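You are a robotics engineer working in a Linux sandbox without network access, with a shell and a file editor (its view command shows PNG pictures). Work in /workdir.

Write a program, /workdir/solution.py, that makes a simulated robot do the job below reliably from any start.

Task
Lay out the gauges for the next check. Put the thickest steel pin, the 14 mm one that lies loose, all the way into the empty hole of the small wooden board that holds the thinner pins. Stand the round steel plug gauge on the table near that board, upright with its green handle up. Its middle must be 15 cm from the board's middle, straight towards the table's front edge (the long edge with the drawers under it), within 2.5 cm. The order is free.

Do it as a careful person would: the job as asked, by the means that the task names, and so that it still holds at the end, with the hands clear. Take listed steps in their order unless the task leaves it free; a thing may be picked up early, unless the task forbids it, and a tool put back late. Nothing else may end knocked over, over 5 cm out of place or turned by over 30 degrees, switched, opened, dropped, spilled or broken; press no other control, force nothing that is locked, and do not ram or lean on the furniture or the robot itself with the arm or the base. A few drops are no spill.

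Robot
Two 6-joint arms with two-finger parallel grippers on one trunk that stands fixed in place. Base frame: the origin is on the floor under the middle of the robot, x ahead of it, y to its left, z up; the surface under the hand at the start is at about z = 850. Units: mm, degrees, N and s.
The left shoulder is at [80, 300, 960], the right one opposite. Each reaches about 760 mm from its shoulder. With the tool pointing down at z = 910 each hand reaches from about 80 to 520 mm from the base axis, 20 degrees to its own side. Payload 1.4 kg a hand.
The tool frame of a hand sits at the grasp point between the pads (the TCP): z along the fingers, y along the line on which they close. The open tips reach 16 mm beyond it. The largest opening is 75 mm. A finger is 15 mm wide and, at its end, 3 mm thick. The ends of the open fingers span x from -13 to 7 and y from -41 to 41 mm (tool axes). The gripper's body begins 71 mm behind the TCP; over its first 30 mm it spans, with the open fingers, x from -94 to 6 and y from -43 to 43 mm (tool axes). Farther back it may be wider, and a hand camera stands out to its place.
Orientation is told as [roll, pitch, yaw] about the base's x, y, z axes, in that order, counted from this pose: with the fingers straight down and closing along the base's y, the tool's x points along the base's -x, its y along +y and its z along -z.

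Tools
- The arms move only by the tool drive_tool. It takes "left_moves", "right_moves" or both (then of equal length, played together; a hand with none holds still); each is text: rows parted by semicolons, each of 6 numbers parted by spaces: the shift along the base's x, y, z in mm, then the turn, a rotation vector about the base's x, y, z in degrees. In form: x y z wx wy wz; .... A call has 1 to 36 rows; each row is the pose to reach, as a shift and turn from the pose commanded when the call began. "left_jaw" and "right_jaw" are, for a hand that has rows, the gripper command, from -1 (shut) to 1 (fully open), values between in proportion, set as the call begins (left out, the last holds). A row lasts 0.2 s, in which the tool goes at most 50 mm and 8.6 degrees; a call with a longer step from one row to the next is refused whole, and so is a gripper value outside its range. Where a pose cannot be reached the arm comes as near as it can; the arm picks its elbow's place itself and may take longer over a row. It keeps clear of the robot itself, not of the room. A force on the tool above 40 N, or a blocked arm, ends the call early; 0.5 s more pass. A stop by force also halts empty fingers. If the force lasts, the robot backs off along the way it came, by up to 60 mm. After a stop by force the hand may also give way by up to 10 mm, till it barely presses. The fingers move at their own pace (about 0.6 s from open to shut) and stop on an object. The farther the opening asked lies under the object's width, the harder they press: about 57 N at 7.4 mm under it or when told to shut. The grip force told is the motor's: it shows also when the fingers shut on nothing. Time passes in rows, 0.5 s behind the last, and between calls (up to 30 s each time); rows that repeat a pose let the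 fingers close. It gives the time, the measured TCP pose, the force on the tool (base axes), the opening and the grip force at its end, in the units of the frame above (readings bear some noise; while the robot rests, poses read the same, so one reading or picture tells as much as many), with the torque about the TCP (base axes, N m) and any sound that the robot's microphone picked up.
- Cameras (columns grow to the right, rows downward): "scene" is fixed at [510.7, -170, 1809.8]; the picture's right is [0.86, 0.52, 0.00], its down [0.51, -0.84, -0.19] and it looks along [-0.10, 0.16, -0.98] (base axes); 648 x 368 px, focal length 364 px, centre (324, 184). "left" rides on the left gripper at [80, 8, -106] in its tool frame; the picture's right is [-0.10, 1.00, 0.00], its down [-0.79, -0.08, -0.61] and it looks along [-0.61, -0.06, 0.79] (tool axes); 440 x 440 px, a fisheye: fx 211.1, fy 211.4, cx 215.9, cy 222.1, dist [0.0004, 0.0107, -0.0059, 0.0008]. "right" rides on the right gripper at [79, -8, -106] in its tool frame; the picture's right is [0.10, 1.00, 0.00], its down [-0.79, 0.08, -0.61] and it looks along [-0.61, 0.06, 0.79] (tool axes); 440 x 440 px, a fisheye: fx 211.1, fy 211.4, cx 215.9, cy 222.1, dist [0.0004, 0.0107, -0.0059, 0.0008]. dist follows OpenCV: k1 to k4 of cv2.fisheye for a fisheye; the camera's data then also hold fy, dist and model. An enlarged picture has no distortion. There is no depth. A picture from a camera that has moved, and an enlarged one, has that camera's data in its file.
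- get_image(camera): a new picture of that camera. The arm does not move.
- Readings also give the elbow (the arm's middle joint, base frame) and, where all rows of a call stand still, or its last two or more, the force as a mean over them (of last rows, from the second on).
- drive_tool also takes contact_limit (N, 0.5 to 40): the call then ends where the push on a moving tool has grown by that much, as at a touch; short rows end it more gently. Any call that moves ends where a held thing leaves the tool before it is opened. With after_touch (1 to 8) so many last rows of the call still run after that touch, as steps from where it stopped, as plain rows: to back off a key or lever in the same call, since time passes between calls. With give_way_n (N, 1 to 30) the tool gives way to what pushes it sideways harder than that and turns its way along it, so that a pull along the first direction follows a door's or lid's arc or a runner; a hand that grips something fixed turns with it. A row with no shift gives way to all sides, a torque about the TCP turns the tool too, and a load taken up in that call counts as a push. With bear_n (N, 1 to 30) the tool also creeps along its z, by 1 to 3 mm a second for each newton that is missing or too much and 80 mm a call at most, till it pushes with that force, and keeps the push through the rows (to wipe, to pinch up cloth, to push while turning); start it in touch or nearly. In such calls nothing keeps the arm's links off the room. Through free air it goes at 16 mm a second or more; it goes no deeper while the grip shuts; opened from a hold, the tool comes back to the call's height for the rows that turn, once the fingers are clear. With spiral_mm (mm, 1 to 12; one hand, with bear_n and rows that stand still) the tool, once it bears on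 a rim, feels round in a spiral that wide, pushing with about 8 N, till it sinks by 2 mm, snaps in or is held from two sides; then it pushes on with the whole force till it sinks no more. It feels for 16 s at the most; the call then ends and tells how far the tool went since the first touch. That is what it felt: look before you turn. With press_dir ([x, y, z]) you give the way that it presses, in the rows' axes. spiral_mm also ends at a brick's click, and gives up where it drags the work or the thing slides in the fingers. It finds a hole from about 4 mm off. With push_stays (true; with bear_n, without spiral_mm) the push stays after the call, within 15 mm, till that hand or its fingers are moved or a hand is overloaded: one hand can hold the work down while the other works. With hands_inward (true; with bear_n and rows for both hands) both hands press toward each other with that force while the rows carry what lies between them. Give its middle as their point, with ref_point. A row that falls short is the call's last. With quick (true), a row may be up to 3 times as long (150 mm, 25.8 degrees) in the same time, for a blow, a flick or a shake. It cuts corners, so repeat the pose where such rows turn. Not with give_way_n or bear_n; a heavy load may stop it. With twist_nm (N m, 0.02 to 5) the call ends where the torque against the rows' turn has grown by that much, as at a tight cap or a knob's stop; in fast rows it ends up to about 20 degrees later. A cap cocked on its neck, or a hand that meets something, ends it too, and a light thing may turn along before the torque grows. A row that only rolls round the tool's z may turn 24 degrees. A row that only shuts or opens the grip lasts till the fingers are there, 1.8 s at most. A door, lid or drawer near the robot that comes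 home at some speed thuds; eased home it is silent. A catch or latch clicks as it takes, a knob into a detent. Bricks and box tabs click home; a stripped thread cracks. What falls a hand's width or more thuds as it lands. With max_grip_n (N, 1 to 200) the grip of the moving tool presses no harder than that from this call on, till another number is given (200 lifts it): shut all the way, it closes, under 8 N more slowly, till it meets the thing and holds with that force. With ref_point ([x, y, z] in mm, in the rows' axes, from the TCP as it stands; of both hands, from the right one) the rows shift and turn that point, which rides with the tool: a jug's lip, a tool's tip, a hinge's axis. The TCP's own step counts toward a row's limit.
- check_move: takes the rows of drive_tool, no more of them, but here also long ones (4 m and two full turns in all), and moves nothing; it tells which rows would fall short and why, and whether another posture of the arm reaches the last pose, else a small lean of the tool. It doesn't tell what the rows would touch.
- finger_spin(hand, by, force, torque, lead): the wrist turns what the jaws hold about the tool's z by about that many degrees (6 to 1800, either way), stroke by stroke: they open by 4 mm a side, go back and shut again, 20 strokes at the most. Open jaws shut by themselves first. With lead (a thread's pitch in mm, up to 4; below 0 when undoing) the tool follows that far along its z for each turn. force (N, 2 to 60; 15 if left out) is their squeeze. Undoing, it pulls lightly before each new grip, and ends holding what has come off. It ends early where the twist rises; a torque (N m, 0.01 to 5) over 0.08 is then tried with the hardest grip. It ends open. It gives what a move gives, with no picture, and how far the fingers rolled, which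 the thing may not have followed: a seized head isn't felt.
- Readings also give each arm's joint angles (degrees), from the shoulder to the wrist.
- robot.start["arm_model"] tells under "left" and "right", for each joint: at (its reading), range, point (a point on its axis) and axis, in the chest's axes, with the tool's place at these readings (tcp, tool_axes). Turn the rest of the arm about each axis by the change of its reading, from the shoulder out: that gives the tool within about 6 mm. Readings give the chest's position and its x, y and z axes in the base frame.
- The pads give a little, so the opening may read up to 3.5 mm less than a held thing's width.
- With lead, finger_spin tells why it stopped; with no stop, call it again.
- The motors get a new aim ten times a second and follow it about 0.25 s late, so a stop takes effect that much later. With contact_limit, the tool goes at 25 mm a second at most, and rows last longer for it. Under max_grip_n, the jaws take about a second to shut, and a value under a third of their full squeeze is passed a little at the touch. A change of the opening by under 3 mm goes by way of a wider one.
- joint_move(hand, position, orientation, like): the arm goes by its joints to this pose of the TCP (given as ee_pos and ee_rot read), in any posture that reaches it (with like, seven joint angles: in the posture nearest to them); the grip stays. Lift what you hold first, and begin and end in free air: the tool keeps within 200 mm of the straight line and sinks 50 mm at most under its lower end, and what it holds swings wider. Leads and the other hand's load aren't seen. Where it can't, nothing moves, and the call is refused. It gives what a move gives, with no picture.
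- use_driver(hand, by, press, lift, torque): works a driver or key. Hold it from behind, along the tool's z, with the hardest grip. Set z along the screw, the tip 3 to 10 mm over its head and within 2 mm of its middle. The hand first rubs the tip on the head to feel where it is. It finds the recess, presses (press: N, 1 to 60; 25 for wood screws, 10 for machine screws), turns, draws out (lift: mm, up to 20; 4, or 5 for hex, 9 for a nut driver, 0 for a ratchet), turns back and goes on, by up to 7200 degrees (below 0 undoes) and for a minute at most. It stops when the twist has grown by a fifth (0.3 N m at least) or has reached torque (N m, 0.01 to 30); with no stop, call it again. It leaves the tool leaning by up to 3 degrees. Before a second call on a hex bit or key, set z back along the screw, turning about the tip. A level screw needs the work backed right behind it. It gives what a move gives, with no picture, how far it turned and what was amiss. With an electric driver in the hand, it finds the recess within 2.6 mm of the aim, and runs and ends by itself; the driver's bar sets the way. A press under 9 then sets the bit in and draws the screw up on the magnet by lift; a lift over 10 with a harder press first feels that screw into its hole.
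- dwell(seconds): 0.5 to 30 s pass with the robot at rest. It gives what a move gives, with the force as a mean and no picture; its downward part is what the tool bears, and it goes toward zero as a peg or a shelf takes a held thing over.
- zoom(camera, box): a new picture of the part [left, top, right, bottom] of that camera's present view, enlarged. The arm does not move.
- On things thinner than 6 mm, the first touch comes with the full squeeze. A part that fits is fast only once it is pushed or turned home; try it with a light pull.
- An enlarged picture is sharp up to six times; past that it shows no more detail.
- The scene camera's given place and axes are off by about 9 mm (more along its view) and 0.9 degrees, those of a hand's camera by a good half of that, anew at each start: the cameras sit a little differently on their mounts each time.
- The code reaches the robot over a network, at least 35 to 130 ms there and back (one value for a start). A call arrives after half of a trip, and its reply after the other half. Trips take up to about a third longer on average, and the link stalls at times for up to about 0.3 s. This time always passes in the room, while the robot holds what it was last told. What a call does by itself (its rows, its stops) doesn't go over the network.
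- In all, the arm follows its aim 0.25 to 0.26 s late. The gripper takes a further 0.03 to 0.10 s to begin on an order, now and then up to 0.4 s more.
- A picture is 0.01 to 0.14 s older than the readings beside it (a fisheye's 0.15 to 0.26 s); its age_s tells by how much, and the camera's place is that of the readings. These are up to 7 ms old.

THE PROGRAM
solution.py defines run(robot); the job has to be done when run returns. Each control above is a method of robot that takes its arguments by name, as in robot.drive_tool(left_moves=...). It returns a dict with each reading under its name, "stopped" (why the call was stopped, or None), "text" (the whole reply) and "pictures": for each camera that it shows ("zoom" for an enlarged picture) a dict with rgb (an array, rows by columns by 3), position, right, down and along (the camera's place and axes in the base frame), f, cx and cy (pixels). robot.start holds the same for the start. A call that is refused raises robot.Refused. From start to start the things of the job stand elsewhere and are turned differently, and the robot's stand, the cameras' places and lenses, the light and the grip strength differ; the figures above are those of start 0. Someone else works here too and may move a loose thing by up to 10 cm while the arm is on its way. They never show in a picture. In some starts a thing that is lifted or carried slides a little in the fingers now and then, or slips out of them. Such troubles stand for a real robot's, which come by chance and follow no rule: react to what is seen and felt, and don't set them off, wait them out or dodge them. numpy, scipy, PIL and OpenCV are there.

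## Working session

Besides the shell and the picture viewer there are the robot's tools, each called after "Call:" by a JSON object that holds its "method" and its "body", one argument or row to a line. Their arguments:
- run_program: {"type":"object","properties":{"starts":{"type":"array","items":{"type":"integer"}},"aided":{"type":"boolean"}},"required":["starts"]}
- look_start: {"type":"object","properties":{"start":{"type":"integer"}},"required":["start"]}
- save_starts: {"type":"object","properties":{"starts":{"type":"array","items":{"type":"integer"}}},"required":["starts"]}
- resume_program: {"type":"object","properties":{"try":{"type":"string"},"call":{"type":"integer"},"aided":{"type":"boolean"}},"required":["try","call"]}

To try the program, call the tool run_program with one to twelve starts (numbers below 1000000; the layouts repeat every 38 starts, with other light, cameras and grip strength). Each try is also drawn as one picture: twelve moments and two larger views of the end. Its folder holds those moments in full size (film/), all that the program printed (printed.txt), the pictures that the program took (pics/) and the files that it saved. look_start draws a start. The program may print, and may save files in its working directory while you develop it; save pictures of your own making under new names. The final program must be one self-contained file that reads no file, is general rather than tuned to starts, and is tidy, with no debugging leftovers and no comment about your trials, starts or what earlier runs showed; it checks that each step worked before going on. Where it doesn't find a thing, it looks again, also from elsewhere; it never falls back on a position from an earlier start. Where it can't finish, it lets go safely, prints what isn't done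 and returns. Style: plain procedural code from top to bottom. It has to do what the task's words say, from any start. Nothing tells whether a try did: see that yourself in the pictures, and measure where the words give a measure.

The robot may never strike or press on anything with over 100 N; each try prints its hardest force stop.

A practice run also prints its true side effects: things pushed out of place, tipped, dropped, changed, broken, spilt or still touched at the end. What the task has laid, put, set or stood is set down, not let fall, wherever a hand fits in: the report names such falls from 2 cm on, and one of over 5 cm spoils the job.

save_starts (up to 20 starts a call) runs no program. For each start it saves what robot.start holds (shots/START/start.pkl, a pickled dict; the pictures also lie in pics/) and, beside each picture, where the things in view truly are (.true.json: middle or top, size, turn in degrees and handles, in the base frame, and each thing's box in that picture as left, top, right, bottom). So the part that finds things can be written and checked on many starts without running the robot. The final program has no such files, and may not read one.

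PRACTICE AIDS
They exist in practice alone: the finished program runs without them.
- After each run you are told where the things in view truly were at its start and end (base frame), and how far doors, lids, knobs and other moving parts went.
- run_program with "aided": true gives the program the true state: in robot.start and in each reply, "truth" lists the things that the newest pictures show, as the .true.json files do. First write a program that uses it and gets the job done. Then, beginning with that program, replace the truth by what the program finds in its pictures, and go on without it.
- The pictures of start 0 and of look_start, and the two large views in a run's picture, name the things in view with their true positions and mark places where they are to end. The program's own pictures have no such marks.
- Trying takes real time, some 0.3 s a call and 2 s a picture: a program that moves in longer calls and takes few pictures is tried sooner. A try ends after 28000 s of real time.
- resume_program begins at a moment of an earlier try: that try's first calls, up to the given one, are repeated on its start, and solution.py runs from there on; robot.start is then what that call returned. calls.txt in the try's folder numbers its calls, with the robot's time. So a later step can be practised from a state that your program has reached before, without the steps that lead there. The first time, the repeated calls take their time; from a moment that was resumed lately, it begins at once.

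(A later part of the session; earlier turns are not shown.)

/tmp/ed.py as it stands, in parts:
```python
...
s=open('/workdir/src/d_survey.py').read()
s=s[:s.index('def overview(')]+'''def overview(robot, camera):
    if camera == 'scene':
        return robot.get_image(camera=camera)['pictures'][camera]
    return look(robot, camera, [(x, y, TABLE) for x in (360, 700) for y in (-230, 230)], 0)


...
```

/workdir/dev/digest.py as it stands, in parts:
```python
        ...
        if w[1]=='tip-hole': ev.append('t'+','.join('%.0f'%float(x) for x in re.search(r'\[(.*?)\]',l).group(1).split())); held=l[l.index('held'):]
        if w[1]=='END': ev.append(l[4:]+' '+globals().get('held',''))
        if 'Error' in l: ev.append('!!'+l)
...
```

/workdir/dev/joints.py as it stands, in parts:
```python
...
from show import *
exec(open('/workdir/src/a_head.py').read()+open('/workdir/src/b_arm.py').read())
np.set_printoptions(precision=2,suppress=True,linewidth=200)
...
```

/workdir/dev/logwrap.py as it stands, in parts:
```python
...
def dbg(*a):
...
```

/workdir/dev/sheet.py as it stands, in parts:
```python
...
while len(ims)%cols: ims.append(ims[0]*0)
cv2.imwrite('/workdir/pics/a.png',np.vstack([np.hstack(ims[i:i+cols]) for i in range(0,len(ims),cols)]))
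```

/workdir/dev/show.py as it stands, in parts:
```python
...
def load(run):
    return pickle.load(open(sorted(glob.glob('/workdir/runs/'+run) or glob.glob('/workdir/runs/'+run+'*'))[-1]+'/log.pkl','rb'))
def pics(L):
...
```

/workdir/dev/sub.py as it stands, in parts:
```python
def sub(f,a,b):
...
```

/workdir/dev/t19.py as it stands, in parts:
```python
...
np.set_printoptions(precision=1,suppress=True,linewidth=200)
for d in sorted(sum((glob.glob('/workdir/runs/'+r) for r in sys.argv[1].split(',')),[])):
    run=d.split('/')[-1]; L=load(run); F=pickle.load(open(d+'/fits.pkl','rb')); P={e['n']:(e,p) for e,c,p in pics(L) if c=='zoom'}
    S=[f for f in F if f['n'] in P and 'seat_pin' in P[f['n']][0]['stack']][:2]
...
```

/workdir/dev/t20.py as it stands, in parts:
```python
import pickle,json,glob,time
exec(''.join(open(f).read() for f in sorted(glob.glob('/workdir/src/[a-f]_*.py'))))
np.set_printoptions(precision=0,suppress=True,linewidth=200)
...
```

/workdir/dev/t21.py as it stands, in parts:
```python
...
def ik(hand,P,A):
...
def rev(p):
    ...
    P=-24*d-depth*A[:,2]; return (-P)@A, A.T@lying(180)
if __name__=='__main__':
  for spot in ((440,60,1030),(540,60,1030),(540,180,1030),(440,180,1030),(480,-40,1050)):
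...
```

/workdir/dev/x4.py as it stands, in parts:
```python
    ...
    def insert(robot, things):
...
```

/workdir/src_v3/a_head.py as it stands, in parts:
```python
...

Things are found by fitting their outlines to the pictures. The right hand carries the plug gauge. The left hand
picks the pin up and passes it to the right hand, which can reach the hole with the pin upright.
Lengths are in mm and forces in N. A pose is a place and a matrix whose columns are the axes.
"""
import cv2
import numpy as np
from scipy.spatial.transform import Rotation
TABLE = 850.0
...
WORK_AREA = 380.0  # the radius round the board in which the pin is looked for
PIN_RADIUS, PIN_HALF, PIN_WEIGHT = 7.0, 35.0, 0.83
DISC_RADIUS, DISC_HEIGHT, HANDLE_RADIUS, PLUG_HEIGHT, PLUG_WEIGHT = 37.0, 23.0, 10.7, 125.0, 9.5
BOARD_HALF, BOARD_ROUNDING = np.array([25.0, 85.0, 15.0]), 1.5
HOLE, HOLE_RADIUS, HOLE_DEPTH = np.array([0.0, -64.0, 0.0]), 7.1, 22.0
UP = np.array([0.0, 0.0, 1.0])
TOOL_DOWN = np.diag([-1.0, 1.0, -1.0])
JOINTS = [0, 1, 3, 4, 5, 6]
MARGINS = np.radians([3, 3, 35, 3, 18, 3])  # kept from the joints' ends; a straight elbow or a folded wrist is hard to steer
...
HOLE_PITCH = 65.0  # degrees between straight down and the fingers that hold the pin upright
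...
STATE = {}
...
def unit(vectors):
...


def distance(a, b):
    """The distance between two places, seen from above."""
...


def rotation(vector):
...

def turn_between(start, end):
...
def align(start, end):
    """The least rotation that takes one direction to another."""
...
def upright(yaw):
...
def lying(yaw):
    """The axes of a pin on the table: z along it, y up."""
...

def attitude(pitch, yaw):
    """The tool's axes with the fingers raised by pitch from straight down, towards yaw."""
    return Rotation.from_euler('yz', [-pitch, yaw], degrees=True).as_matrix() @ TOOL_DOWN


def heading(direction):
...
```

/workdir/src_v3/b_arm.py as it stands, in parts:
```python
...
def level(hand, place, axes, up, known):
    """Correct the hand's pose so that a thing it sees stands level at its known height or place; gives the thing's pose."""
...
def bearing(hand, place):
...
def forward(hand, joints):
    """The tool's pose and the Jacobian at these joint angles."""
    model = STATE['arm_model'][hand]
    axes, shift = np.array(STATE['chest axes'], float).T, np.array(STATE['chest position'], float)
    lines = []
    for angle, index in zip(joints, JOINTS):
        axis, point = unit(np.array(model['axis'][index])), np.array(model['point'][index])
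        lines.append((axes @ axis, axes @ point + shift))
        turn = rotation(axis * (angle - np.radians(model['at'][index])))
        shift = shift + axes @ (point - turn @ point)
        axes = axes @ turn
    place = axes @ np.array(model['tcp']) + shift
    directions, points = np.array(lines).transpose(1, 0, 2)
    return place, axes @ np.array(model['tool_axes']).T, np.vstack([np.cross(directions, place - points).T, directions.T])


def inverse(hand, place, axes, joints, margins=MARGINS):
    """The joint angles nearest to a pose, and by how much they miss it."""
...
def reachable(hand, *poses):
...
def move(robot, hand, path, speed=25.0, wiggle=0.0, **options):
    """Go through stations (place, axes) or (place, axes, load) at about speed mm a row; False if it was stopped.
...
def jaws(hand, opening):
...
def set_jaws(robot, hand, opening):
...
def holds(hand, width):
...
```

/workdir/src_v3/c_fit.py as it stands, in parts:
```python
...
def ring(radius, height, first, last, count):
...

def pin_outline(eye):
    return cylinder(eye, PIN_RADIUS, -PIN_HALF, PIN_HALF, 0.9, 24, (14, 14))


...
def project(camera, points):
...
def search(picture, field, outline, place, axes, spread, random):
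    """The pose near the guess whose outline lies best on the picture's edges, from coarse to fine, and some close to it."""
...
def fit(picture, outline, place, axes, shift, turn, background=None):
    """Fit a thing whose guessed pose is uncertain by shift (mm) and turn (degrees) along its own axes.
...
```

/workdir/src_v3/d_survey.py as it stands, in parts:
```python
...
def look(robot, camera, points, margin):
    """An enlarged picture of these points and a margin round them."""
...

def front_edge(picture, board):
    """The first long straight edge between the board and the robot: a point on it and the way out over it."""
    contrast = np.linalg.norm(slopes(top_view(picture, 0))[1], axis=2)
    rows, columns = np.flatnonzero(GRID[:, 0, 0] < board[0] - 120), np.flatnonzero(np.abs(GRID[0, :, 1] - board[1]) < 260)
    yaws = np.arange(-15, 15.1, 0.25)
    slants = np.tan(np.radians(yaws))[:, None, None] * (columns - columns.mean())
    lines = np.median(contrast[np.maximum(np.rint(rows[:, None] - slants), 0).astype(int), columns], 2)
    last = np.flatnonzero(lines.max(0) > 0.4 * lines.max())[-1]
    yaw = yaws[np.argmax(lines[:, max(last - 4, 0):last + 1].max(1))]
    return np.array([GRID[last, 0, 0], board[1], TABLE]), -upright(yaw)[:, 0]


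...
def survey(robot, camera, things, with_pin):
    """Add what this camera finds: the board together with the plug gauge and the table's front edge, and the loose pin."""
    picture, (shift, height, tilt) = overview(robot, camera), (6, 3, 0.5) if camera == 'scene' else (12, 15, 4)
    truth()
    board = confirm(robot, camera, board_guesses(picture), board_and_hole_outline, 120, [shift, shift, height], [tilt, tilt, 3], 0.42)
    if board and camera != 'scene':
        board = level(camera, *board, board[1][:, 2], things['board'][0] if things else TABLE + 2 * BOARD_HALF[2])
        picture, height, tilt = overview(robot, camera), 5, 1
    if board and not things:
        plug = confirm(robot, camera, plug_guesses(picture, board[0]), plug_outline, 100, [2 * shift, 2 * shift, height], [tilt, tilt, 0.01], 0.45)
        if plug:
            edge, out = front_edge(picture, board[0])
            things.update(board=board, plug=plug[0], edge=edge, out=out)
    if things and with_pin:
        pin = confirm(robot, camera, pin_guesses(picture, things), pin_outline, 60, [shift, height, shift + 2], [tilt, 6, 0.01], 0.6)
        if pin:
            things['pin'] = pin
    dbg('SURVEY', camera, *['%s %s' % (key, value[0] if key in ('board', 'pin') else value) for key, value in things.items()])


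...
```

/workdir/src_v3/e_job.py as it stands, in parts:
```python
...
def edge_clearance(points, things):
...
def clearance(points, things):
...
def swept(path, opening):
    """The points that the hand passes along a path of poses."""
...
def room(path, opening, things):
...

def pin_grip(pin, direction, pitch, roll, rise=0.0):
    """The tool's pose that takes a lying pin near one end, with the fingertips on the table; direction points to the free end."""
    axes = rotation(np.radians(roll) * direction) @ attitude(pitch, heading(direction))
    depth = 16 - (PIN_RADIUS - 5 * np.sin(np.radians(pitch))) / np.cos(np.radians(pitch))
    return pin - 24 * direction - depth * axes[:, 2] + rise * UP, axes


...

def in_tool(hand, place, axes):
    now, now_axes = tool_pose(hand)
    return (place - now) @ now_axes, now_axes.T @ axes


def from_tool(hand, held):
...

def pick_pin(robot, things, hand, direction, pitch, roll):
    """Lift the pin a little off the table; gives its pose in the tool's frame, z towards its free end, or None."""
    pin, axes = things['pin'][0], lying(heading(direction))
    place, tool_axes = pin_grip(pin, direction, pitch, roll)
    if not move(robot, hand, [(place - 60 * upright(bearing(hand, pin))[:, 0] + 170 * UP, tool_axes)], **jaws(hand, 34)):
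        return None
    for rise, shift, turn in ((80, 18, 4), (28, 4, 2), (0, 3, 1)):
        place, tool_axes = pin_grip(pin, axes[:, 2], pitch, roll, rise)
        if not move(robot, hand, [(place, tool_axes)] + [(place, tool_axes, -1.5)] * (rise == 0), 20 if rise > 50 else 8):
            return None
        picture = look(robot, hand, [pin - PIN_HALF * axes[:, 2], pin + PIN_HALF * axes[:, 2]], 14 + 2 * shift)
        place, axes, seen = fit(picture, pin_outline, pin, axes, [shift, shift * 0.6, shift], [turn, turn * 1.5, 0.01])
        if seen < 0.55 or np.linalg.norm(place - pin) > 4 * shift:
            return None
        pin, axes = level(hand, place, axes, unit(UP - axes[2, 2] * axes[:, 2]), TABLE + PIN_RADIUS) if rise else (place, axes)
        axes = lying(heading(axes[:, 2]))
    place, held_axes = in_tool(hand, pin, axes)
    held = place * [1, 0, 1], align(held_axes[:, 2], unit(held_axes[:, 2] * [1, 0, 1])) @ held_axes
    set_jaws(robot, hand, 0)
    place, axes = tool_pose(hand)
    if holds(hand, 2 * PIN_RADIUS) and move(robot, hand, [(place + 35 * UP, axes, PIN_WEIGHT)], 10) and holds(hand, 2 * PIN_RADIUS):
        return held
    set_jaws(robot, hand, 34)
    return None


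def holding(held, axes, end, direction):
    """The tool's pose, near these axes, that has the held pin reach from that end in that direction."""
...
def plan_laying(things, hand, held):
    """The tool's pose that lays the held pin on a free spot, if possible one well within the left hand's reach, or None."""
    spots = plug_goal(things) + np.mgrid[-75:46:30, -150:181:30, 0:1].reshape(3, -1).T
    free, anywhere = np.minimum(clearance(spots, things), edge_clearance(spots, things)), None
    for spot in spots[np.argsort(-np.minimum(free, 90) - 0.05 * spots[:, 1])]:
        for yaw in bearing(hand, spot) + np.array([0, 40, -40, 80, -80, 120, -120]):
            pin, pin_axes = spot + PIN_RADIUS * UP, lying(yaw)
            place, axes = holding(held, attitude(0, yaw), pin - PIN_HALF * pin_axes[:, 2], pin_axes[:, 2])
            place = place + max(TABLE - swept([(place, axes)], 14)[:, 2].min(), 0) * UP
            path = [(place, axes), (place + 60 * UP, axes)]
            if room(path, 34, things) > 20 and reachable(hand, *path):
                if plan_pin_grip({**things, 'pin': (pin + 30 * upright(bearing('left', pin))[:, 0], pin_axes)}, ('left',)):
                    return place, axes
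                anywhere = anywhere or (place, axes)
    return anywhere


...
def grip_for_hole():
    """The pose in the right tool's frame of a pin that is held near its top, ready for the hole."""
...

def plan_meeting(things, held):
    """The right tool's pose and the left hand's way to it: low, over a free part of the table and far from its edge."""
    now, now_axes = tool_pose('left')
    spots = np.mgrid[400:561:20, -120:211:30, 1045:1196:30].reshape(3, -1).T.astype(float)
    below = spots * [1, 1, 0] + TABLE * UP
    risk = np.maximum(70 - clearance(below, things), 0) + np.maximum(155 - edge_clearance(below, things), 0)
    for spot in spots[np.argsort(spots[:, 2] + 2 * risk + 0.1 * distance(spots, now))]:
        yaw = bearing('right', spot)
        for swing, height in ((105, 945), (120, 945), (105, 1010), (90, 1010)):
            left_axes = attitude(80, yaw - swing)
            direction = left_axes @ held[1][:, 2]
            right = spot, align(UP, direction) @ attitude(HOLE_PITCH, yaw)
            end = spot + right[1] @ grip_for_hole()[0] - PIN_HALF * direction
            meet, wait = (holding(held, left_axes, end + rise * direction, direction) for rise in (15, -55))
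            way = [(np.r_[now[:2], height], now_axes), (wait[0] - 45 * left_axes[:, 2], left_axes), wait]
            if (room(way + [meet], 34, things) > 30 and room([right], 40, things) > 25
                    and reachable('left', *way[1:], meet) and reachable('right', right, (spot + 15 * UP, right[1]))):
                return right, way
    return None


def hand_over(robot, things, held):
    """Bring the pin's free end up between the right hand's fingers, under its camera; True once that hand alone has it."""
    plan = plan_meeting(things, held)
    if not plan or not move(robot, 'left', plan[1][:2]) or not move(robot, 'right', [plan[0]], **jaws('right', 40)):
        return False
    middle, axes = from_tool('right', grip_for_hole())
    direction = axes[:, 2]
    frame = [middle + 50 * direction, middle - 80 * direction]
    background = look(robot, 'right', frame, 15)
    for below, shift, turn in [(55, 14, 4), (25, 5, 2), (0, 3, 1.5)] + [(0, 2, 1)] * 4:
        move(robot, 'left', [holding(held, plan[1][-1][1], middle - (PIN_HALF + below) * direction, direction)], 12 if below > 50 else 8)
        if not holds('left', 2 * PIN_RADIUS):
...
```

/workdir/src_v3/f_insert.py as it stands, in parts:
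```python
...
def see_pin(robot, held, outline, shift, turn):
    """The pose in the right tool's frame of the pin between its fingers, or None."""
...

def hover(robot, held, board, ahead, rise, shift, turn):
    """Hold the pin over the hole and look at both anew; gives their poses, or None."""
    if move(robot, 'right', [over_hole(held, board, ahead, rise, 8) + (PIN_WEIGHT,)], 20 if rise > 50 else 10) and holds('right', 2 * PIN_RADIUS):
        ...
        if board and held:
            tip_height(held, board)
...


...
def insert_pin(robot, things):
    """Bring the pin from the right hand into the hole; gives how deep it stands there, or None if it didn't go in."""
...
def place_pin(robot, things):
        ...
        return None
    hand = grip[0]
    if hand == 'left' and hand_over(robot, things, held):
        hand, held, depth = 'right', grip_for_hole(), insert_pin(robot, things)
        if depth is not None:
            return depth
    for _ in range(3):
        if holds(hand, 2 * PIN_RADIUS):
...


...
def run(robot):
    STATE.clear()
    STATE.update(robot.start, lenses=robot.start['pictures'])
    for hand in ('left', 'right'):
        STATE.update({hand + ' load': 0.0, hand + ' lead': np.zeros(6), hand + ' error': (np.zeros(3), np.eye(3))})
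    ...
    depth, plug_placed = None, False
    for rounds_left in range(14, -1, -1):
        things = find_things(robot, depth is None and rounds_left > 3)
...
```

```bash
cd /workdir; cat > dev/t22.py <<'E'
exec(open('/workdir/dev/t21.py').read().split("if __name__")[0])
import sys
rng=np.random.default_rng(0)
low,high=np.array(STATE['arm_model']['left']['range'])[JOINTS].T; low=low+np.degrees(MARGINS); high=high-np.degrees(MARGINS)
def pyr(A):
    z=A[:,2]; p=np.degrees(np.arccos(-z[2])); y=heading(z); B=attitude(p,y).T@A; return np.array([p,y,np.degrees(np.arctan2(B[1,0],B[0,0]))])
held=rev(float(sys.argv[1]))
for spot in ((450,60,1045),(540,60,1045),(540,180,1045)):
    spot=np.array(spot,float); out=[]
    for k in range(2500):
        LA=attitude(rng.uniform(30,110),rng.uniform(-130,0))@upright(rng.uniform(-180,180)); d=LA@held[1][:,2]
        if d[2]<-0.2: continue
        LP=holding(held,LA,spot-59*d,d)[0]; a=ik('left',LP,LA)
        if a[1]>1: continue
        for sw in (-150,-125,-105,105,125,150,180):
            f=rotation(np.radians(sw)*d)@unit(LA[:,2]-d*(d@LA[:,2])); RA=np.c_[f,np.cross(d,f),d]@attitude(65,0)
            if RA[:,2]@upright(bearing('right',spot))[:,0]<0: continue
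            b=ik('right',spot,RA)
            if b[1]<1: out.append((min(np.r_[a[0]-low,high-a[0],b[0]-low,high-b[0]]),sw,pyr(LA),pyr(RA),100*d,a[0],b[0]))
    print(spot,len(out),round(bearing('left',spot)),round(bearing('right',spot)))
    for o in sorted(out,key=lambda o:-o[0])[:7]: print('  ',round(o[0]),*o[1:])
E
time python3 dev/t22.py 12
```

```text
[ 450.   60. 1045.] 414 -32 43
   20 -125 [ 40. -62. -85.] [ 83.  82. -87.] [-96. -28.  10.] [14. 31. 61. 59. 62. 45.] [ 32.  16. 119. -35.  41. -95.]
   20 105 [  46.  -87. -169.] [84. 21. 29.] [-15. -53.  83.] [ 8. 26. 84. 58. 46. 95.] [ 49.  12. 117. -32. 118.  33.]
   19 -150 [  60.  -68. -102.] [ 82.  83. -76.] [-92. -28.  28.] [ 9. 23. 89. 27. 42. 62.] [ 32.  16. 116. -28.  39. -86.]
   19 -150 [  57.  -74. -101.] [ 85.  77. -75.] [-94. -19.  27.] [10. 29. 76. 42. 41. 52.] [ 34.  15. 121. -39.  47. -80.]
   19 105 [  43.  -85. -150.] [97.  9. 29.] [-44. -51.  73.] [ 9. 31. 73. 63. 48. 79.] [ 54.  21. 121. -63. 134.  22.]
   18 -150 [  56.  -79. -120.] [ 79.  85. -60.] [-81. -26.  53.] [ 8. 31. 77. 46. 38. 62.] [ 31.  15. 110. -18.  38. -74.]
   17 180 [  63.  -71. -132.] [ 90.  83. -41.] [-65. -35.  68.] [  7.  21. 103.  15.  37.  90.] [ 30.  19. 117. -47.  38. -41.]
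[ 540.   60. 1045.] 220 -27 37
   19 -150 [ 62. -59. -75.] [ 94.  78. -97.] [-97. -22. -13.] [ 9. 38. 60. 31. 48. 45.] [ 27.  37. 104. -57.  39. -92.]
   19 105 [  53.  -82. -160.] [89. 19. 21.] [-27. -44.  86.] [ 6. 47. 56. 59. 40. 93.] [ 41.  26. 103. -37. 112.  21.]
   19 125 [  53.  -82. -160.] [94. 37. 12.] [-27. -44.  86.] [ 6. 47. 56. 59. 40. 93.] [ 36.  27. 107. -47.  89.  12.]
   19 150 [  53.  -82. -160.] [96. 59. -1.] [-27. -44.  86.] [ 6. 47. 56. 59. 40. 93.] [ 29.  31. 103. -50.  59.   3.]
   19 105 [  52.  -83. -166.] [84. 21. 22.] [-19. -44.  88.] [ 6. 46. 56. 61. 40. 96.] [ 40.  25. 100. -29. 109.  24.]
   19 125 [  52.  -83. -166.] [90. 39. 14.] [-19. -44.  88.] [ 6. 46. 56. 61. 40. 96.] [ 35.  26. 104. -40.  86.  14.]
   19 150 [  52.  -83. -166.] [94. 61.  3.] [-19. -44.  88.] [ 6. 46. 56. 61. 40. 96.] [ 28.  30. 100. -45.  57.   5.]
[ 540.  180. 1045.] 320 -14 45
   24 105 [  44.  -55. -136.] [107.  29.  29.] [-35. -69.  63.] [-6. 31. 72. 52. 53. 83.] [ 48.  49.  84. -61. 108.  23.]
   21 105 [  54.  -54. -134.] [110.  32.  18.] [-44. -60.  67.] [-8. 29. 83. 35. 45. 86.] [ 48.  50.  84. -64. 106.  13.]
   20 105 [  46.  -71. -166.] [86. 34. 28.] [ -7. -56.  83.] [-8. 38. 66. 65. 45. 91.] [ 46.  42.  75. -23. 103.  29.]
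   20 125 [  46.  -71. -166.] [94. 50. 19.] [ -7. -56.  83.] [-8. 38. 66. 65. 45. 91.] [ 42.  43.  79. -36.  81.  20.]
   20 150 [  46.  -71. -166.] [99. 72.  6.] [ -7. -56.  83.] [-8. 38. 66. 65. 45. 91.] [ 36.  50.  72. -43.  54.  13.]
   20 150 [  54.  -54. -134.] [110.  75. -17.] [-44. -60.  67.] [-8. 29. 83. 35. 45. 86.] [ 37.  55.  75. -65.  55.  -2.]
   19 105 [  32.  -56. -148.] [99. 36. 40.] [ -9. -78.  62.] [-5. 32. 64. 66. 62. 93.] [ 45.  45.  84. -48.  99.  38.]
real	0m34.096s
user	0m34.240s
sys	0m0.040s
```

```bash
cd /workdir; cat > dev/t23.py <<'E'
import pickle,glob,sys
exec(''.join(open(f).read() for f in sorted(glob.glob('/workdir/src/[a-f]_*.py'))))
def samples(runs,callers):
    for d in sorted(sum((glob.glob('/workdir/runs/'+r) for r in runs.split(',')),[])):
        try: L=pickle.load(open(d+'/log.pkl','rb')); F=pickle.load(open(d+'/fits.pkl','rb'))
        except FileNotFoundError: continue
        for f in F:
            if f['name']=='pin_outline' and f['caller'] in callers and f['seen']>0.55:
                p=dict(L[f['n']]['r']['pictures']['zoom']); p['rgb']=cv2.imdecode(p['rgb'],1)[...,::-1].copy(); p.update(f['view'])
                yield d.split('/')[-1],f,p,L
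def unwrap(p,place,axes,step=0.25):
    eye=(p['position']-place)@axes; a=np.arctan2(eye[1],eye[0])+np.arcsin(np.linspace(-0.9,0.9,50)); s=np.arange(-36,36,step)
    pts=np.stack(np.broadcast_arrays(7*np.cos(a)[:,None],7*np.sin(a)[:,None],s[None]),-1)@axes.T+place
    return cv2.remap(p['rgb'],project(p,pts).astype(np.float32),None,cv2.INTER_LINEAR)
if __name__=='__main__':
    ims=[]; seen=set()
    for name,f,p,L in samples(sys.argv[1],sys.argv[2].split(',')):
        key=(name,f['caller'],f['n']//int(sys.argv[3]))
        if key in seen: continue
        seen.add(key); im=np.vstack([unwrap(p,*f['best'][:2])[...,::-1],np.zeros((12,288,3),np.uint8)]); cv2.putText(im,'%s %d %s'%(name,f['n'],f['caller']),(2,60),0,0.35,(0,255,255),1); ims.append(np.pad(im,((0,0),(0,4),(0,0))))
    ims=ims[:64]
    while len(ims)%4: ims.append(ims[0]*0)
    cv2.imwrite('/workdir/pics/a.png',np.vstack([np.hstack(ims[i:i+4]) for i in range(0,len(ims),4)])); print(len(ims))
E
python3 dev/t23.py "024*,023*" confirm,see_pin 60
```

```text
40
```

View /workdir/pics/a.png

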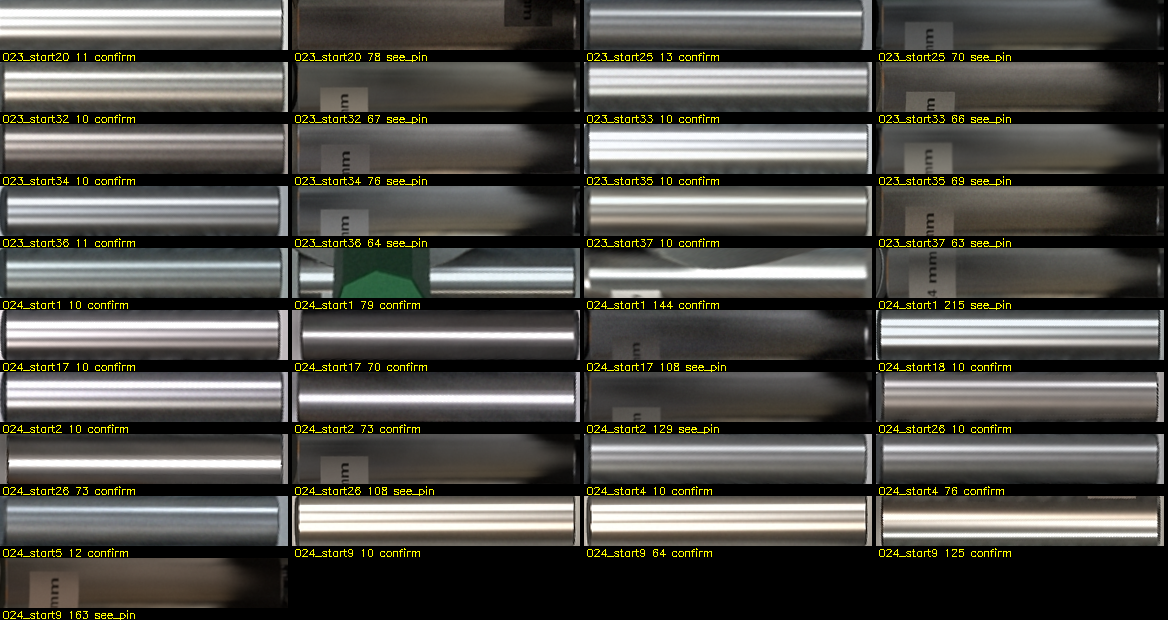

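```bash
cd /workdir; cat > dev/t24.py <<'E'
exec(open('/workdir/dev/t23.py').read().split("if __name__")[0])
LABEL=(17.0,29.0)
def label_contrast(picture, place, axes):
    eye = (picture['position'] - place) @ axes
    facing = np.arctan2(eye[1], eye[0])
    heights = np.arange(LABEL[0] - 4, LABEL[1] + 4.1, 0.5)
    surface = np.array([ring(PIN_RADIUS, height, facing - 1.1, facing + 1.1, 30) for height in heights])
    grey = cv2.remap(np.float32(picture['rgb']).mean(2), np.float32(project(picture, place + surface @ axes.T)), None, cv2.INTER_LINEAR)
    grey = np.log(cv2.blur(grey, (5, 2)) + 20)
    steps = grey[4:] - grey[:-4]
    first, second = steps[:13], -steps[-13:]
    return max(np.minimum(first, second).max(), np.minimum(-first, -second).max())
if __name__=='__main__':
  for callers in (['see_pin'],['confirm'],['pick_pin']):
    out=[]
    for name,f,p,L in samples(sys.argv[1],callers):
        P,A=f['best'][:2]; a,b=label_contrast(p,P,A),label_contrast(p,P,A*[-1,1,-1]); out.append((a,b,name,f['n']))
    print(callers,len(out))
    if callers==['see_pin']: print(' bottom',' '.join('%.0f'%(100*o[1]) for o in sorted(out,key=lambda o:o[1])))
    else:
        v=sorted(out,key=lambda o:-max(o[:2])); print(' ',' '.join('%.0f/%.0f(%s:%d)'%(100*o[0],100*o[1],o[2].replace('_start','s'),o[3]) for o in v[:28])); print('  median',np.median([max(o[:2]) for o in out]))
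E
python3 dev/t24.py "01[6-9]*,02*"
```

```text
['see_pin'] 77
 bottom 1 2 2 2 3 4 5 5 10 10 16 16 17 19 20 21 22 22 24 25 25 25 26 26 26 27 27 28 28 28 29 30 30 30 31 31 31 31 31 31 32 32 33 33 33 34 34 34 34 36 36 37 37 38 38 38 38 38 39 39 39 40 40 41 41 42 43 43 44 45 47 47 47 48 49 54 55
['confirm'] 154
  99/5(021s23:127) 99/2(021s19:108) 2/95(023s20:43) 3/88(018s10:44) 13/86(021s20:69) 7/82(021s19:141) 4/81(021s23:203) 4/78(024s1:170) 7/77(021s23:194) 15/77(021s19:86) 3/75(024s1:144) 2/73(020s22:155) 71/6(021s20:91) 3/64(021s23:83) 54/54(021s20:228) 29/51(016s0:161) 4/48(021s23:149) 5/48(021s23:173) 4/47(021s23:158) 37/3(020s17:97) 31/11(024s9:125) 9/31(020s18:79) 9/19(016s0:119) 9/18(016s0:10) 17/9(022s28:47) 2/17(024s1:98) 17/16(016s3:47) 6/17(022s31:28)
  median 0.06350899
['pick_pin'] 198
  2/97(021s23:131) 6/77(016s0:165) 2/74(021s23:87) 63/2(018s10:48) 62/3(021s20:73) 2/57(024s1:181) 56/3(023s20:47) 56/3(023s20:50) 6/56(016s0:168) 51/7(023s20:53) 3/50(021s23:207) 4/50(024s1:178) 3/48(016s0:171) 44/3(018s10:51) 40/2(020s22:159) 38/2(020s22:165) 38/3(021s20:76) 37/3(020s22:162) 37/7(018s10:54) 2/34(024s1:38) 3/31(024s5:41) 9/28(021s20:101) 2/25(018s16:56) 3/24(021s20:98) 3/24(024s1:184) 1/23(024s17:38) 2/23(022s25:57) 1/22(023s25:42)
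  median 0.054032564
```

```bash
cd /workdir; cat dev/sub.py; python3 - <<'E'
import sys; sys.path.insert(0,'/workdir/dev')
from sub import sub
sub('a_head.py',"""picks the pin up and passes it to the right hand, which can reach the hole with the pin upright.
""","""picks the pin up and passes it to the right hand, which can reach the hole with the pin upright, label up.
""")
sub('a_head.py',"""PIN_RADIUS, PIN_HALF, PIN_WEIGHT = 7.0, 35.0, 0.83
""","""PIN_RADIUS, PIN_HALF, PIN_WEIGHT = 7.0, 35.0, 0.83
LABEL = (17.0, 29.0)  # from the pin's middle to the edges of its label
""")
sub('a_head.py',"""def attitude(pitch, yaw):
    \"\"\"The tool's axes with the fingers raised by pitch from straight down, towards yaw.\"\"\"
    return Rotation.from_euler('yz', [-pitch, yaw], degrees=True).as_matrix() @ TOOL_DOWN
""","""def end_for_end(place, axes):
    return place, axes * [-1, 1, -1]


def attitude(pitch, yaw, roll=0.0):
    \"\"\"The tool's axes with the fingers raised by pitch from straight down, towards yaw, and rolled about themselves.\"\"\"
    return Rotation.from_euler('yz', [-pitch, yaw], degrees=True).as_matrix() @ TOOL_DOWN @ upright(roll)
""")
sub('d_survey.py',"""def front_edge(picture, board):""","""def label_contrast(picture, place, axes):
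    \"\"\"How clearly the picture shows both edges of the label at the end of the pin that z points to.\"\"\"
    eye = (picture['position'] - place) @ axes
    facing = np.arctan2(eye[1], eye[0])
    surface = np.array([ring(PIN_RADIUS, height, facing - 1.1, facing + 1.1, 30) for height in np.arange(LABEL[0] - 4, LABEL[1] + 4.1, 0.5)])
    grey = cv2.remap(np.float32(picture['rgb']).mean(2), np.float32(project(picture, place + surface @ axes.T)), None, cv2.INTER_LINEAR)
    brightness = np.log(cv2.blur(grey, (5, 2)) + 20)
    steps = brightness[4:] - brightness[:-4]
    return max(np.minimum(sign * steps[:13], -sign * steps[-13:]).max() for sign in (1, -1))


def towards_label(picture, pin):
    \"\"\"A lying pin's pose with z towards its label. A hidden label is taken to be on the side where it was last expected.\"\"\"
    lead = label_contrast(picture, *pin) - label_contrast(picture, *end_for_end(*pin))
    if (lead if abs(lead) > 0.2 else pin[1][:, 2] @ STATE['label side']) < 0:
        pin = end_for_end(*pin)
    STATE['label side'] = pin[1][:, 2]
    dbg('LABEL', lead, STATE['label side'])
    return pin


def front_edge(picture, board):""")
sub('d_survey.py',"""            things['pin'] = pin
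""","""            things['pin'] = towards_label(look(robot, camera, [pin[0]], 60), pin)
""")
s=open('/workdir/src/e_job.py').read()
a,b=s.index('def pin_grip('),s.index('def in_tool(')
s=s[:a]+'''def pin_grip(pin, style, rise=0.0):
    """The tool's pose that takes a lying pin near one end, with the fingertips on the table.

    The style tells which end stays free (1 is the label's), whether that end points away from the hand's camera (1)
    or towards it (-1), and the hand's pitch and lean.
    """
    end, side, pitch, lean = style
    free = end * pin[1][:, 2]
    axes = rotation(np.radians(lean) * free) @ attitude(pitch, heading(side * free))
    depth = 16 - (PIN_RADIUS - 5 * np.sin(np.radians(pitch))) / np.cos(np.radians(pitch))
    return pin[0] - 24 * free - depth * axes[:, 2] + rise * UP, axes


def plan_pin_grip(things, choices=(('left', 1), ('left', -1), ('right', 1), ('right', -1))):
    """The hand and style of the plainest grip that is in reach and clear of the other things, or None."""
    pin = things['pin']
    slants = sorted(product((8, 15, 22, 30, 38), (0, -10, 10, -20, 20)), key=lambda slant: slant[0] + 1.5 * abs(slant[1]))
    for hand, end in choices:
        outward = upright(bearing(hand, pin[0]))[:, 0]
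        for slant, side in product(slants, (1, -1) if end * pin[1][:, 2] @ outward > 0 else (-1, 1)):
            path = [pin_grip(pin, (end, side, *slant), rise) for rise in (-10, 80)]
            if room(path, 34, things) > 5 and reachable(hand, *path, (path[0][0] + 10 * outward, path[0][1])):
                return hand, (end, side, *slant)
    return None


'''+s[b:]
a,b=s.index('def pick_pin('),s.index("    place, held_axes = in_tool(hand, pin, axes)")
s=s[:a]+'''def pick_pin(robot, things, hand, style):
    """Lift the pin a little off the table; gives its pose in the tool's frame, or None."""
    pin, axes = things['pin'][0], lying(heading(things['pin'][1][:, 2]))
    place, tool_axes = pin_grip((pin, axes), style)
    if not move(robot, hand, [(place - 60 * upright(bearing(hand, pin))[:, 0] + 170 * UP, tool_axes)], **jaws(hand, 34)):
        return None
    for rise, shift, turn in ((80, 18, 4), (28, 4, 2), (0, 3, 1)):
        place, tool_axes = pin_grip((pin, axes), style, rise)
        if not move(robot, hand, [(place, tool_axes)] + [(place, tool_axes, -1.5)] * (rise == 0), 20 if rise > 50 else 8):
            return None
        picture = look(robot, hand, [pin - PIN_HALF * axes[:, 2], pin + PIN_HALF * axes[:, 2]], 14 + 2 * shift)
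        place, axes, seen = fit(picture, pin_outline, pin, axes, [shift, shift * 0.6, shift], [turn, turn * 1.5, 0.01])
        if seen < 0.55 or np.linalg.norm(place - pin) > 4 * shift:
            return None
        pin, axes = level(hand, place, axes, unit(UP - axes[2, 2] * axes[:, 2]), TABLE + PIN_RADIUS) if rise else (place, axes)
        axes = lying(heading(axes[:, 2]))
'''+s[b:]
open('/workdir/src/e_job.py','w').write(s)
sub('a_head.py',"import cv2\n","from itertools import product\n\nimport cv2\n")
sub('e_job.py',"""            pin, pin_axes = spot + PIN_RADIUS * UP, lying(yaw)
""","""            pin, pin_axes = spot + PIN_RADIUS * UP, lying(heading(attitude(0, yaw) @ held[1][:, 2]))
""")
sub('e_job.py',"""pin_axes)}, ('left',)):""","""pin_axes)}, [('left', 1)]):""")
sub('e_job.py',"""        set_jaws(robot, hand, 34)
        move(robot, hand, [(place + 70 * UP, axes)], 10)
""","""        set_jaws(robot, hand, 34)
        STATE['label side'] = axes @ held[1][:, 2]
        move(robot, hand, [(place + 70 * UP, axes)], 10)
""")
s=open('/workdir/src/e_job.py').read()
a,b=s.index('def plan_meeting('),s.index('def hand_over(')
s=s[:a]+'''def plan_meeting(things, held):
    """The right tool's pose and the left hand's way to it: low, over a free part of the table and far from its edge."""
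    now, now_axes = tool_pose('left')
    spots = np.mgrid[400:561:20, -120:211:30, 1045:1196:30].reshape(3, -1).T.astype(float)
    below = spots * [1, 1, 0] + TABLE * UP
    risk = np.maximum(70 - clearance(below, things), 0) + np.maximum(155 - edge_clearance(below, things), 0)
    # The hand turns so that the free end points up; the swing is the angle between the two hands' fingers, seen from above.
    pitch, roll, swings = (80, 0, (105, 120, 90)) if held[1][0, 2] < 0 else (52, -165, (120, 105, 135))
    enough = min(30, room([(now, now_axes)], 14, things) - 3)
    for spot in spots[np.argsort(spots[:, 2] + 2 * risk + 0.1 * distance(spots, now))]:
        yaw = bearing('right', spot)
        for height, swing in product((945, 1010), swings):
            left_axes = attitude(pitch, yaw - swing, roll)
            direction = left_axes @ held[1][:, 2]
            right = spot, align(UP, direction) @ attitude(HOLE_PITCH, yaw)
            end = spot + right[1] @ grip_for_hole()[0] - PIN_HALF * direction
            meet, wait = (holding(held, left_axes, end + rise * direction, direction) for rise in (15, -55))
            first, last = np.r_[now[:2], height], wait[0] - 45 * left_axes[:, 2]
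            way = [(first, now_axes), ((first + last) / 2, attitude(pitch / 2, yaw - swing, roll / 2)), (last, left_axes), wait]
            if (room(way[:2], 14, things) > enough and room(way[1:] + [meet], 34, things) > 30 and room([right], 40, things) > 25
                    and reachable('left', *way[2:], meet) and reachable('right', right, (spot + 15 * UP, right[1]))):
                return right, way
    return None


'''+s[b:]
open('/workdir/src/e_job.py','w').write(s)
sub('e_job.py',"plan[1][:2])","plan[1][:3])")
sub('f_insert.py',"""def hover(robot""","""def label_down(robot):
    \"\"\"Whether the right hand's camera shows the label at the lower end of the pin that it holds.\"\"\"
    place, axes = end_for_end(*from_tool('right', see_pin(robot, grip_for_hole(), pin_outline, 4, 4) or grip_for_hole()))
    contrast = label_contrast(look(robot, 'right', [place, place + PIN_HALF * axes[:, 2]], 18), place, axes)
    dbg('LABEL', 'down', contrast)
    return contrast > 0.08


def hover(robot""")
sub('f_insert.py',"""    hand = grip[0]
    if hand == 'left' and hand_over(robot, things, held):
        hand, held, depth = 'right', grip_for_hole(), insert_pin(robot, things)
        if depth is not None:
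            return depth
""","""    hand, (free_end, *_) = grip
    if hand == 'left' and free_end == 1 and hand_over(robot, things, held):
        hand, held = 'right', grip_for_hole()
        if STATE['pin turns'] < 2 and label_down(robot):
            STATE['pin turns'], held = STATE['pin turns'] + 1, end_for_end(*held)
        else:
            depth = insert_pin(robot, things)
            if depth is not None:
                return depth
""")
sub('f_insert.py',"""    STATE.update(robot.start, lenses=robot.start['pictures'])
""","""    STATE.update(robot.start, **{'lenses': robot.start['pictures'], 'label side': -upright(0)[:, 0], 'pin turns': 0})
""")
sub('f_insert.py',"range(14, -1, -1)","range(23, -1, -1)")
E
cat > dev/t25.py <<'E'
import pickle,json,glob,time,sys
from scipy.spatial import cKDTree
exec(''.join(open(f).read() for f in sorted(glob.glob('/workdir/src/[a-f]_*.py'))))
np.set_printoptions(precision=0,suppress=True,linewidth=200)
st=pickle.load(open('/workdir/shots/0/start.pkl','rb')); STATE.update(st)
for h in('left','right'): STATE[h+' error']=(np.zeros(3),np.eye(3))
def ik(hand,P,A,j=None):
    if j is None: j=np.radians(STATE['arm_model'][hand]['at'])[JOINTS]; j[0]=np.radians(bearing(hand,P))
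    return inverse(hand,P,A,j)
def follow(hand,way):
    j=ik(hand,*way[0])[0]; worst=0; low=1e9
    for (a,A),(b,B) in zip(way,way[1:]):
        for k in np.linspace(0,1,12):
            j,m=ik(hand,a+k*(b-a),rotation(k*turn_between(A,B))@A,j); worst=max(worst,m); low=min(low,swept([forward(hand,j)[:2]],14)[:,2].min())
    return np.degrees(j),round(worst),round(m),round(low)
if __name__=='__main__':
 for b in ((680,80),(580,-20),(580,80),(680,-20)):
  board=(np.array([*b,880.]),np.eye(3)); print(b)
  for dx,dy,yaw in((0,0,180),(70,70,210),(0,100,100),(70,-40,260),(-70,0,180),(40,-60,180),(0,0,0),(0,30,50)):
    things={'board':board,'plug':np.array([b[0]-150,b[1],850.]),'edge':np.array([b[0]-298,0,850.]),'out':np.array([-1.,0,0]),'pin':(np.array([b[0]-195+dx,b[1]+120+dy,857.]),lying(yaw))}
    t=time.time(); g=plan_pin_grip(things)
    if not g or g[0]!='left' or g[1][0]!=1: print('   ',dx,dy,yaw,g); continue
    P,A=pin_grip(things['pin'],g[1]); held=((things['pin'][0]-P)@A,A.T@things['pin'][1])
    tool_pose=lambda h:(P+35*UP,A)
    m=plan_meeting(things,held)
    if not m: print('   ',dx,dy,yaw,g[1],'no meeting',round(time.time()-t,1)); continue
    LA=m[1][-1][1]; d=LA@held[1][:,2]; LP=holding(held,LA,m[0][0]+m[0][1]@grip_for_hole()[0]-35*d,d)[0]; far=lambda H,P:H[np.linalg.norm(H-P,axis=1)>65]
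    gap=cKDTree(far(swept([(LP,LA)],34),LP)).query(swept([m[0]],40))[0].min()
    print('   ',dx,dy,yaw,g[1][1:],m[0][0]-[*b,0],int(m[1][0][0][2]),*follow('left',m[1])[1:],'gap',round(gap),round(time.time()-t))
E
python3 dev/t25.py
```

```text
def sub(f,a,b):
    f='/workdir/src/'+f; s=open(f).read(); assert s.count(a)==1,(f,a,s.count(a)); open(f,'w').write(s.replace(a,b))
(680, 80)
    0 0 180 (-1, 8, 0) [-140.  130. 1045.] 945 15 0 928 gap 59 0
    70 70 210 (-1, 22, 0) [-120.  130. 1045.] 945 39 0 918 gap 44 0
    0 100 100 (-1, 8, 0) [-140.  130. 1045.] 945 18 0 928 gap 59 0
    70 -40 260 (1, 8, 10) [-120.   70. 1045.] 945 0 0 870 gap 37 1
    -70 0 180 (-1, 8, 0) [-140.  130. 1045.] 945 9 0 928 gap 59 0
    40 -60 180 (-1, 15, 20) [-140.  130. 1045.] 945 18 0 922 gap 55 0
    0 0 0 (1, 8, 0) [-120.   70. 1045.] 945 0 0 870 gap 37 1
    0 30 50 (1, 8, 0) [-120.   70. 1045.] 945 0 0 870 gap 37 1
(580, -20)
    0 0 180 (-1, 8, 0) [-140.  110. 1045.] 945 0 0 928 gap 59 0
    70 70 210 (-1, 8, 0) [-100.  200. 1045.] 945 0 0 928 gap 59 0
    0 100 100 (-1, 8, 0) [-140.  200. 1045.] 945 0 0 928 gap 59 0
    70 -40 260 (1, 8, 0) [-100.  110. 1045.] 945 0 0 870 gap 37 0
    -70 0 180 (-1, 8, 0) [-140.  110. 1045.] 945 0 0 928 gap 59 0
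    40 -60 180 (-1, 8, 10) [-140.  110. 1045.] 945 0 0 927 gap 59 0
    0 0 0 (1, 8, 0) [-100.  110. 1045.] 945 0 0 870 gap 37 0
    0 30 50 (1, 8, 0) [-100.  140. 1045.] 945 0 0 870 gap 37 0
(580, 80)
    0 0 180 (-1, 8, 0) [-140.  130. 1045.] 945 0 0 928 gap 59 0
    70 70 210 (-1, 8, 0) [-120.  130. 1045.] 945 0 0 928 gap 59 0
    0 100 100 (-1, 8, 0) [-140.  130. 1045.] 945 0 0 928 gap 59 0
    70 -40 260 (1, 8, 0) [-100.  100. 1075.] 945 0 0 900 gap 37 1
    -70 0 180 (-1, 8, 0) [-140.  130. 1045.] 945 0 0 928 gap 59 0
    40 -60 180 (-1, 8, 10) [-140.  130. 1045.] 945 0 0 927 gap 59 0
    0 0 0 (1, 8, 0) [-100.  100. 1075.] 945 0 0 900 gap 37 1
    0 30 50 (1, 8, 0) [-100.  100. 1075.] 945 0 0 900 gap 37 1
(680, -20)
    0 0 180 (-1, 15, 0) [-140.  110. 1045.] 945 20 0 922 gap 55 0
    70 70 210 (-1, 30, 0) [-120.  200. 1045.] 945 35 0 915 gap 31 0
    0 100 100 (-1, 8, 0) [-140.  200. 1045.] 945 12 0 928 gap 59 0
    70 -40 260 (1, 8, 20) [-120.  110. 1045.] 945 0 0 870 gap 37 0
    -70 0 180 (-1, 8, 0) [-140.  110. 1045.] 945 7 0 928 gap 59 0
    40 -60 180 (-1, 22, 20) [-140.  110. 1045.] 945 31 0 918 gap 44 0
    0 0 0 (1, 8, 0) [-140.  110. 1045.] 945 0 0 870 gap 37 0
    0 30 50 (1, 8, 0) [-140.  140. 1045.] 945 0 0 870 gap 37 0
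```

```bash
cd /workdir; python3 - <<'E'
import sys; sys.path.insert(0,'/workdir/dev')
from sub import sub
sub('e_job.py',"attitude(pitch / 2, yaw - swing, roll / 2)","attitude(40, yaw - swing, roll / 2)")
s=open('/workdir/dev/digest.py').read()
s=s.replace("        if w[1]=='END'","        if w[1]=='LABEL': ev.append('L'+' '.join(w[2:4] if w[2]=='down' else w[2:3]))\n        if w[1]=='TRUE' and ' pin ' in l: tilt=re.search(r'pin \\[.*?\\] yaw \\S+ tilt (\\d+)',l).group(1)\n        if w[1]=='END'").replace("globals().get('held',''))","globals().get('held','')+' TILT '+globals().get('tilt',''))")
open('/workdir/dev/digest.py','w').write(s)
E
python3 dev/t25.py | cut -c1-90 | sed -n '1,9p;28,36p'; dev/build.sh
```

```text
(680, 80)
    0 0 180 (-1, 8, 0) [-140.  130. 1045.] 945 4 0 928 gap 59 0
    70 70 210 (-1, 22, 0) [-120.  130. 1045.] 945 28 0 918 gap 44 0
    0 100 100 (-1, 8, 0) [-140.  130. 1045.] 945 15 0 928 gap 59 0
    70 -40 260 (1, 8, 10) [-120.   70. 1045.] 945 0 0 870 gap 37 1
    -70 0 180 (-1, 8, 0) [-140.  130. 1045.] 945 0 0 928 gap 59 0
    40 -60 180 (-1, 15, 20) [-140.  130. 1045.] 945 4 0 922 gap 55 0
    0 0 0 (1, 8, 0) [-120.   70. 1045.] 945 0 0 870 gap 37 1
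    0 30 50 (1, 8, 0) [-120.   70. 1045.] 945 0 0 870 gap 37 1
(680, -20)
    0 0 180 (-1, 15, 0) [-140.  110. 1045.] 945 5 0 922 gap 55 0
    70 70 210 (-1, 30, 0) [-120.  200. 1045.] 945 21 0 915 gap 31 0
    0 100 100 (-1, 8, 0) [-140.  200. 1045.] 945 9 0 928 gap 59 0
    70 -40 260 (1, 8, 20) [-120.  110. 1045.] 945 0 0 870 gap 37 0
    -70 0 180 (-1, 8, 0) [-140.  110. 1045.] 945 0 0 928 gap 59 0
    40 -60 180 (-1, 22, 20) [-140.  110. 1045.] 945 13 0 918 gap 44 0
    0 0 0 (1, 8, 0) [-140.  110. 1045.] 945 0 0 870 gap 37 0
    0 30 50 (1, 8, 0) [-140.  140. 1045.] 945 0 0 870 gap 37 0
1063 solution.py
```

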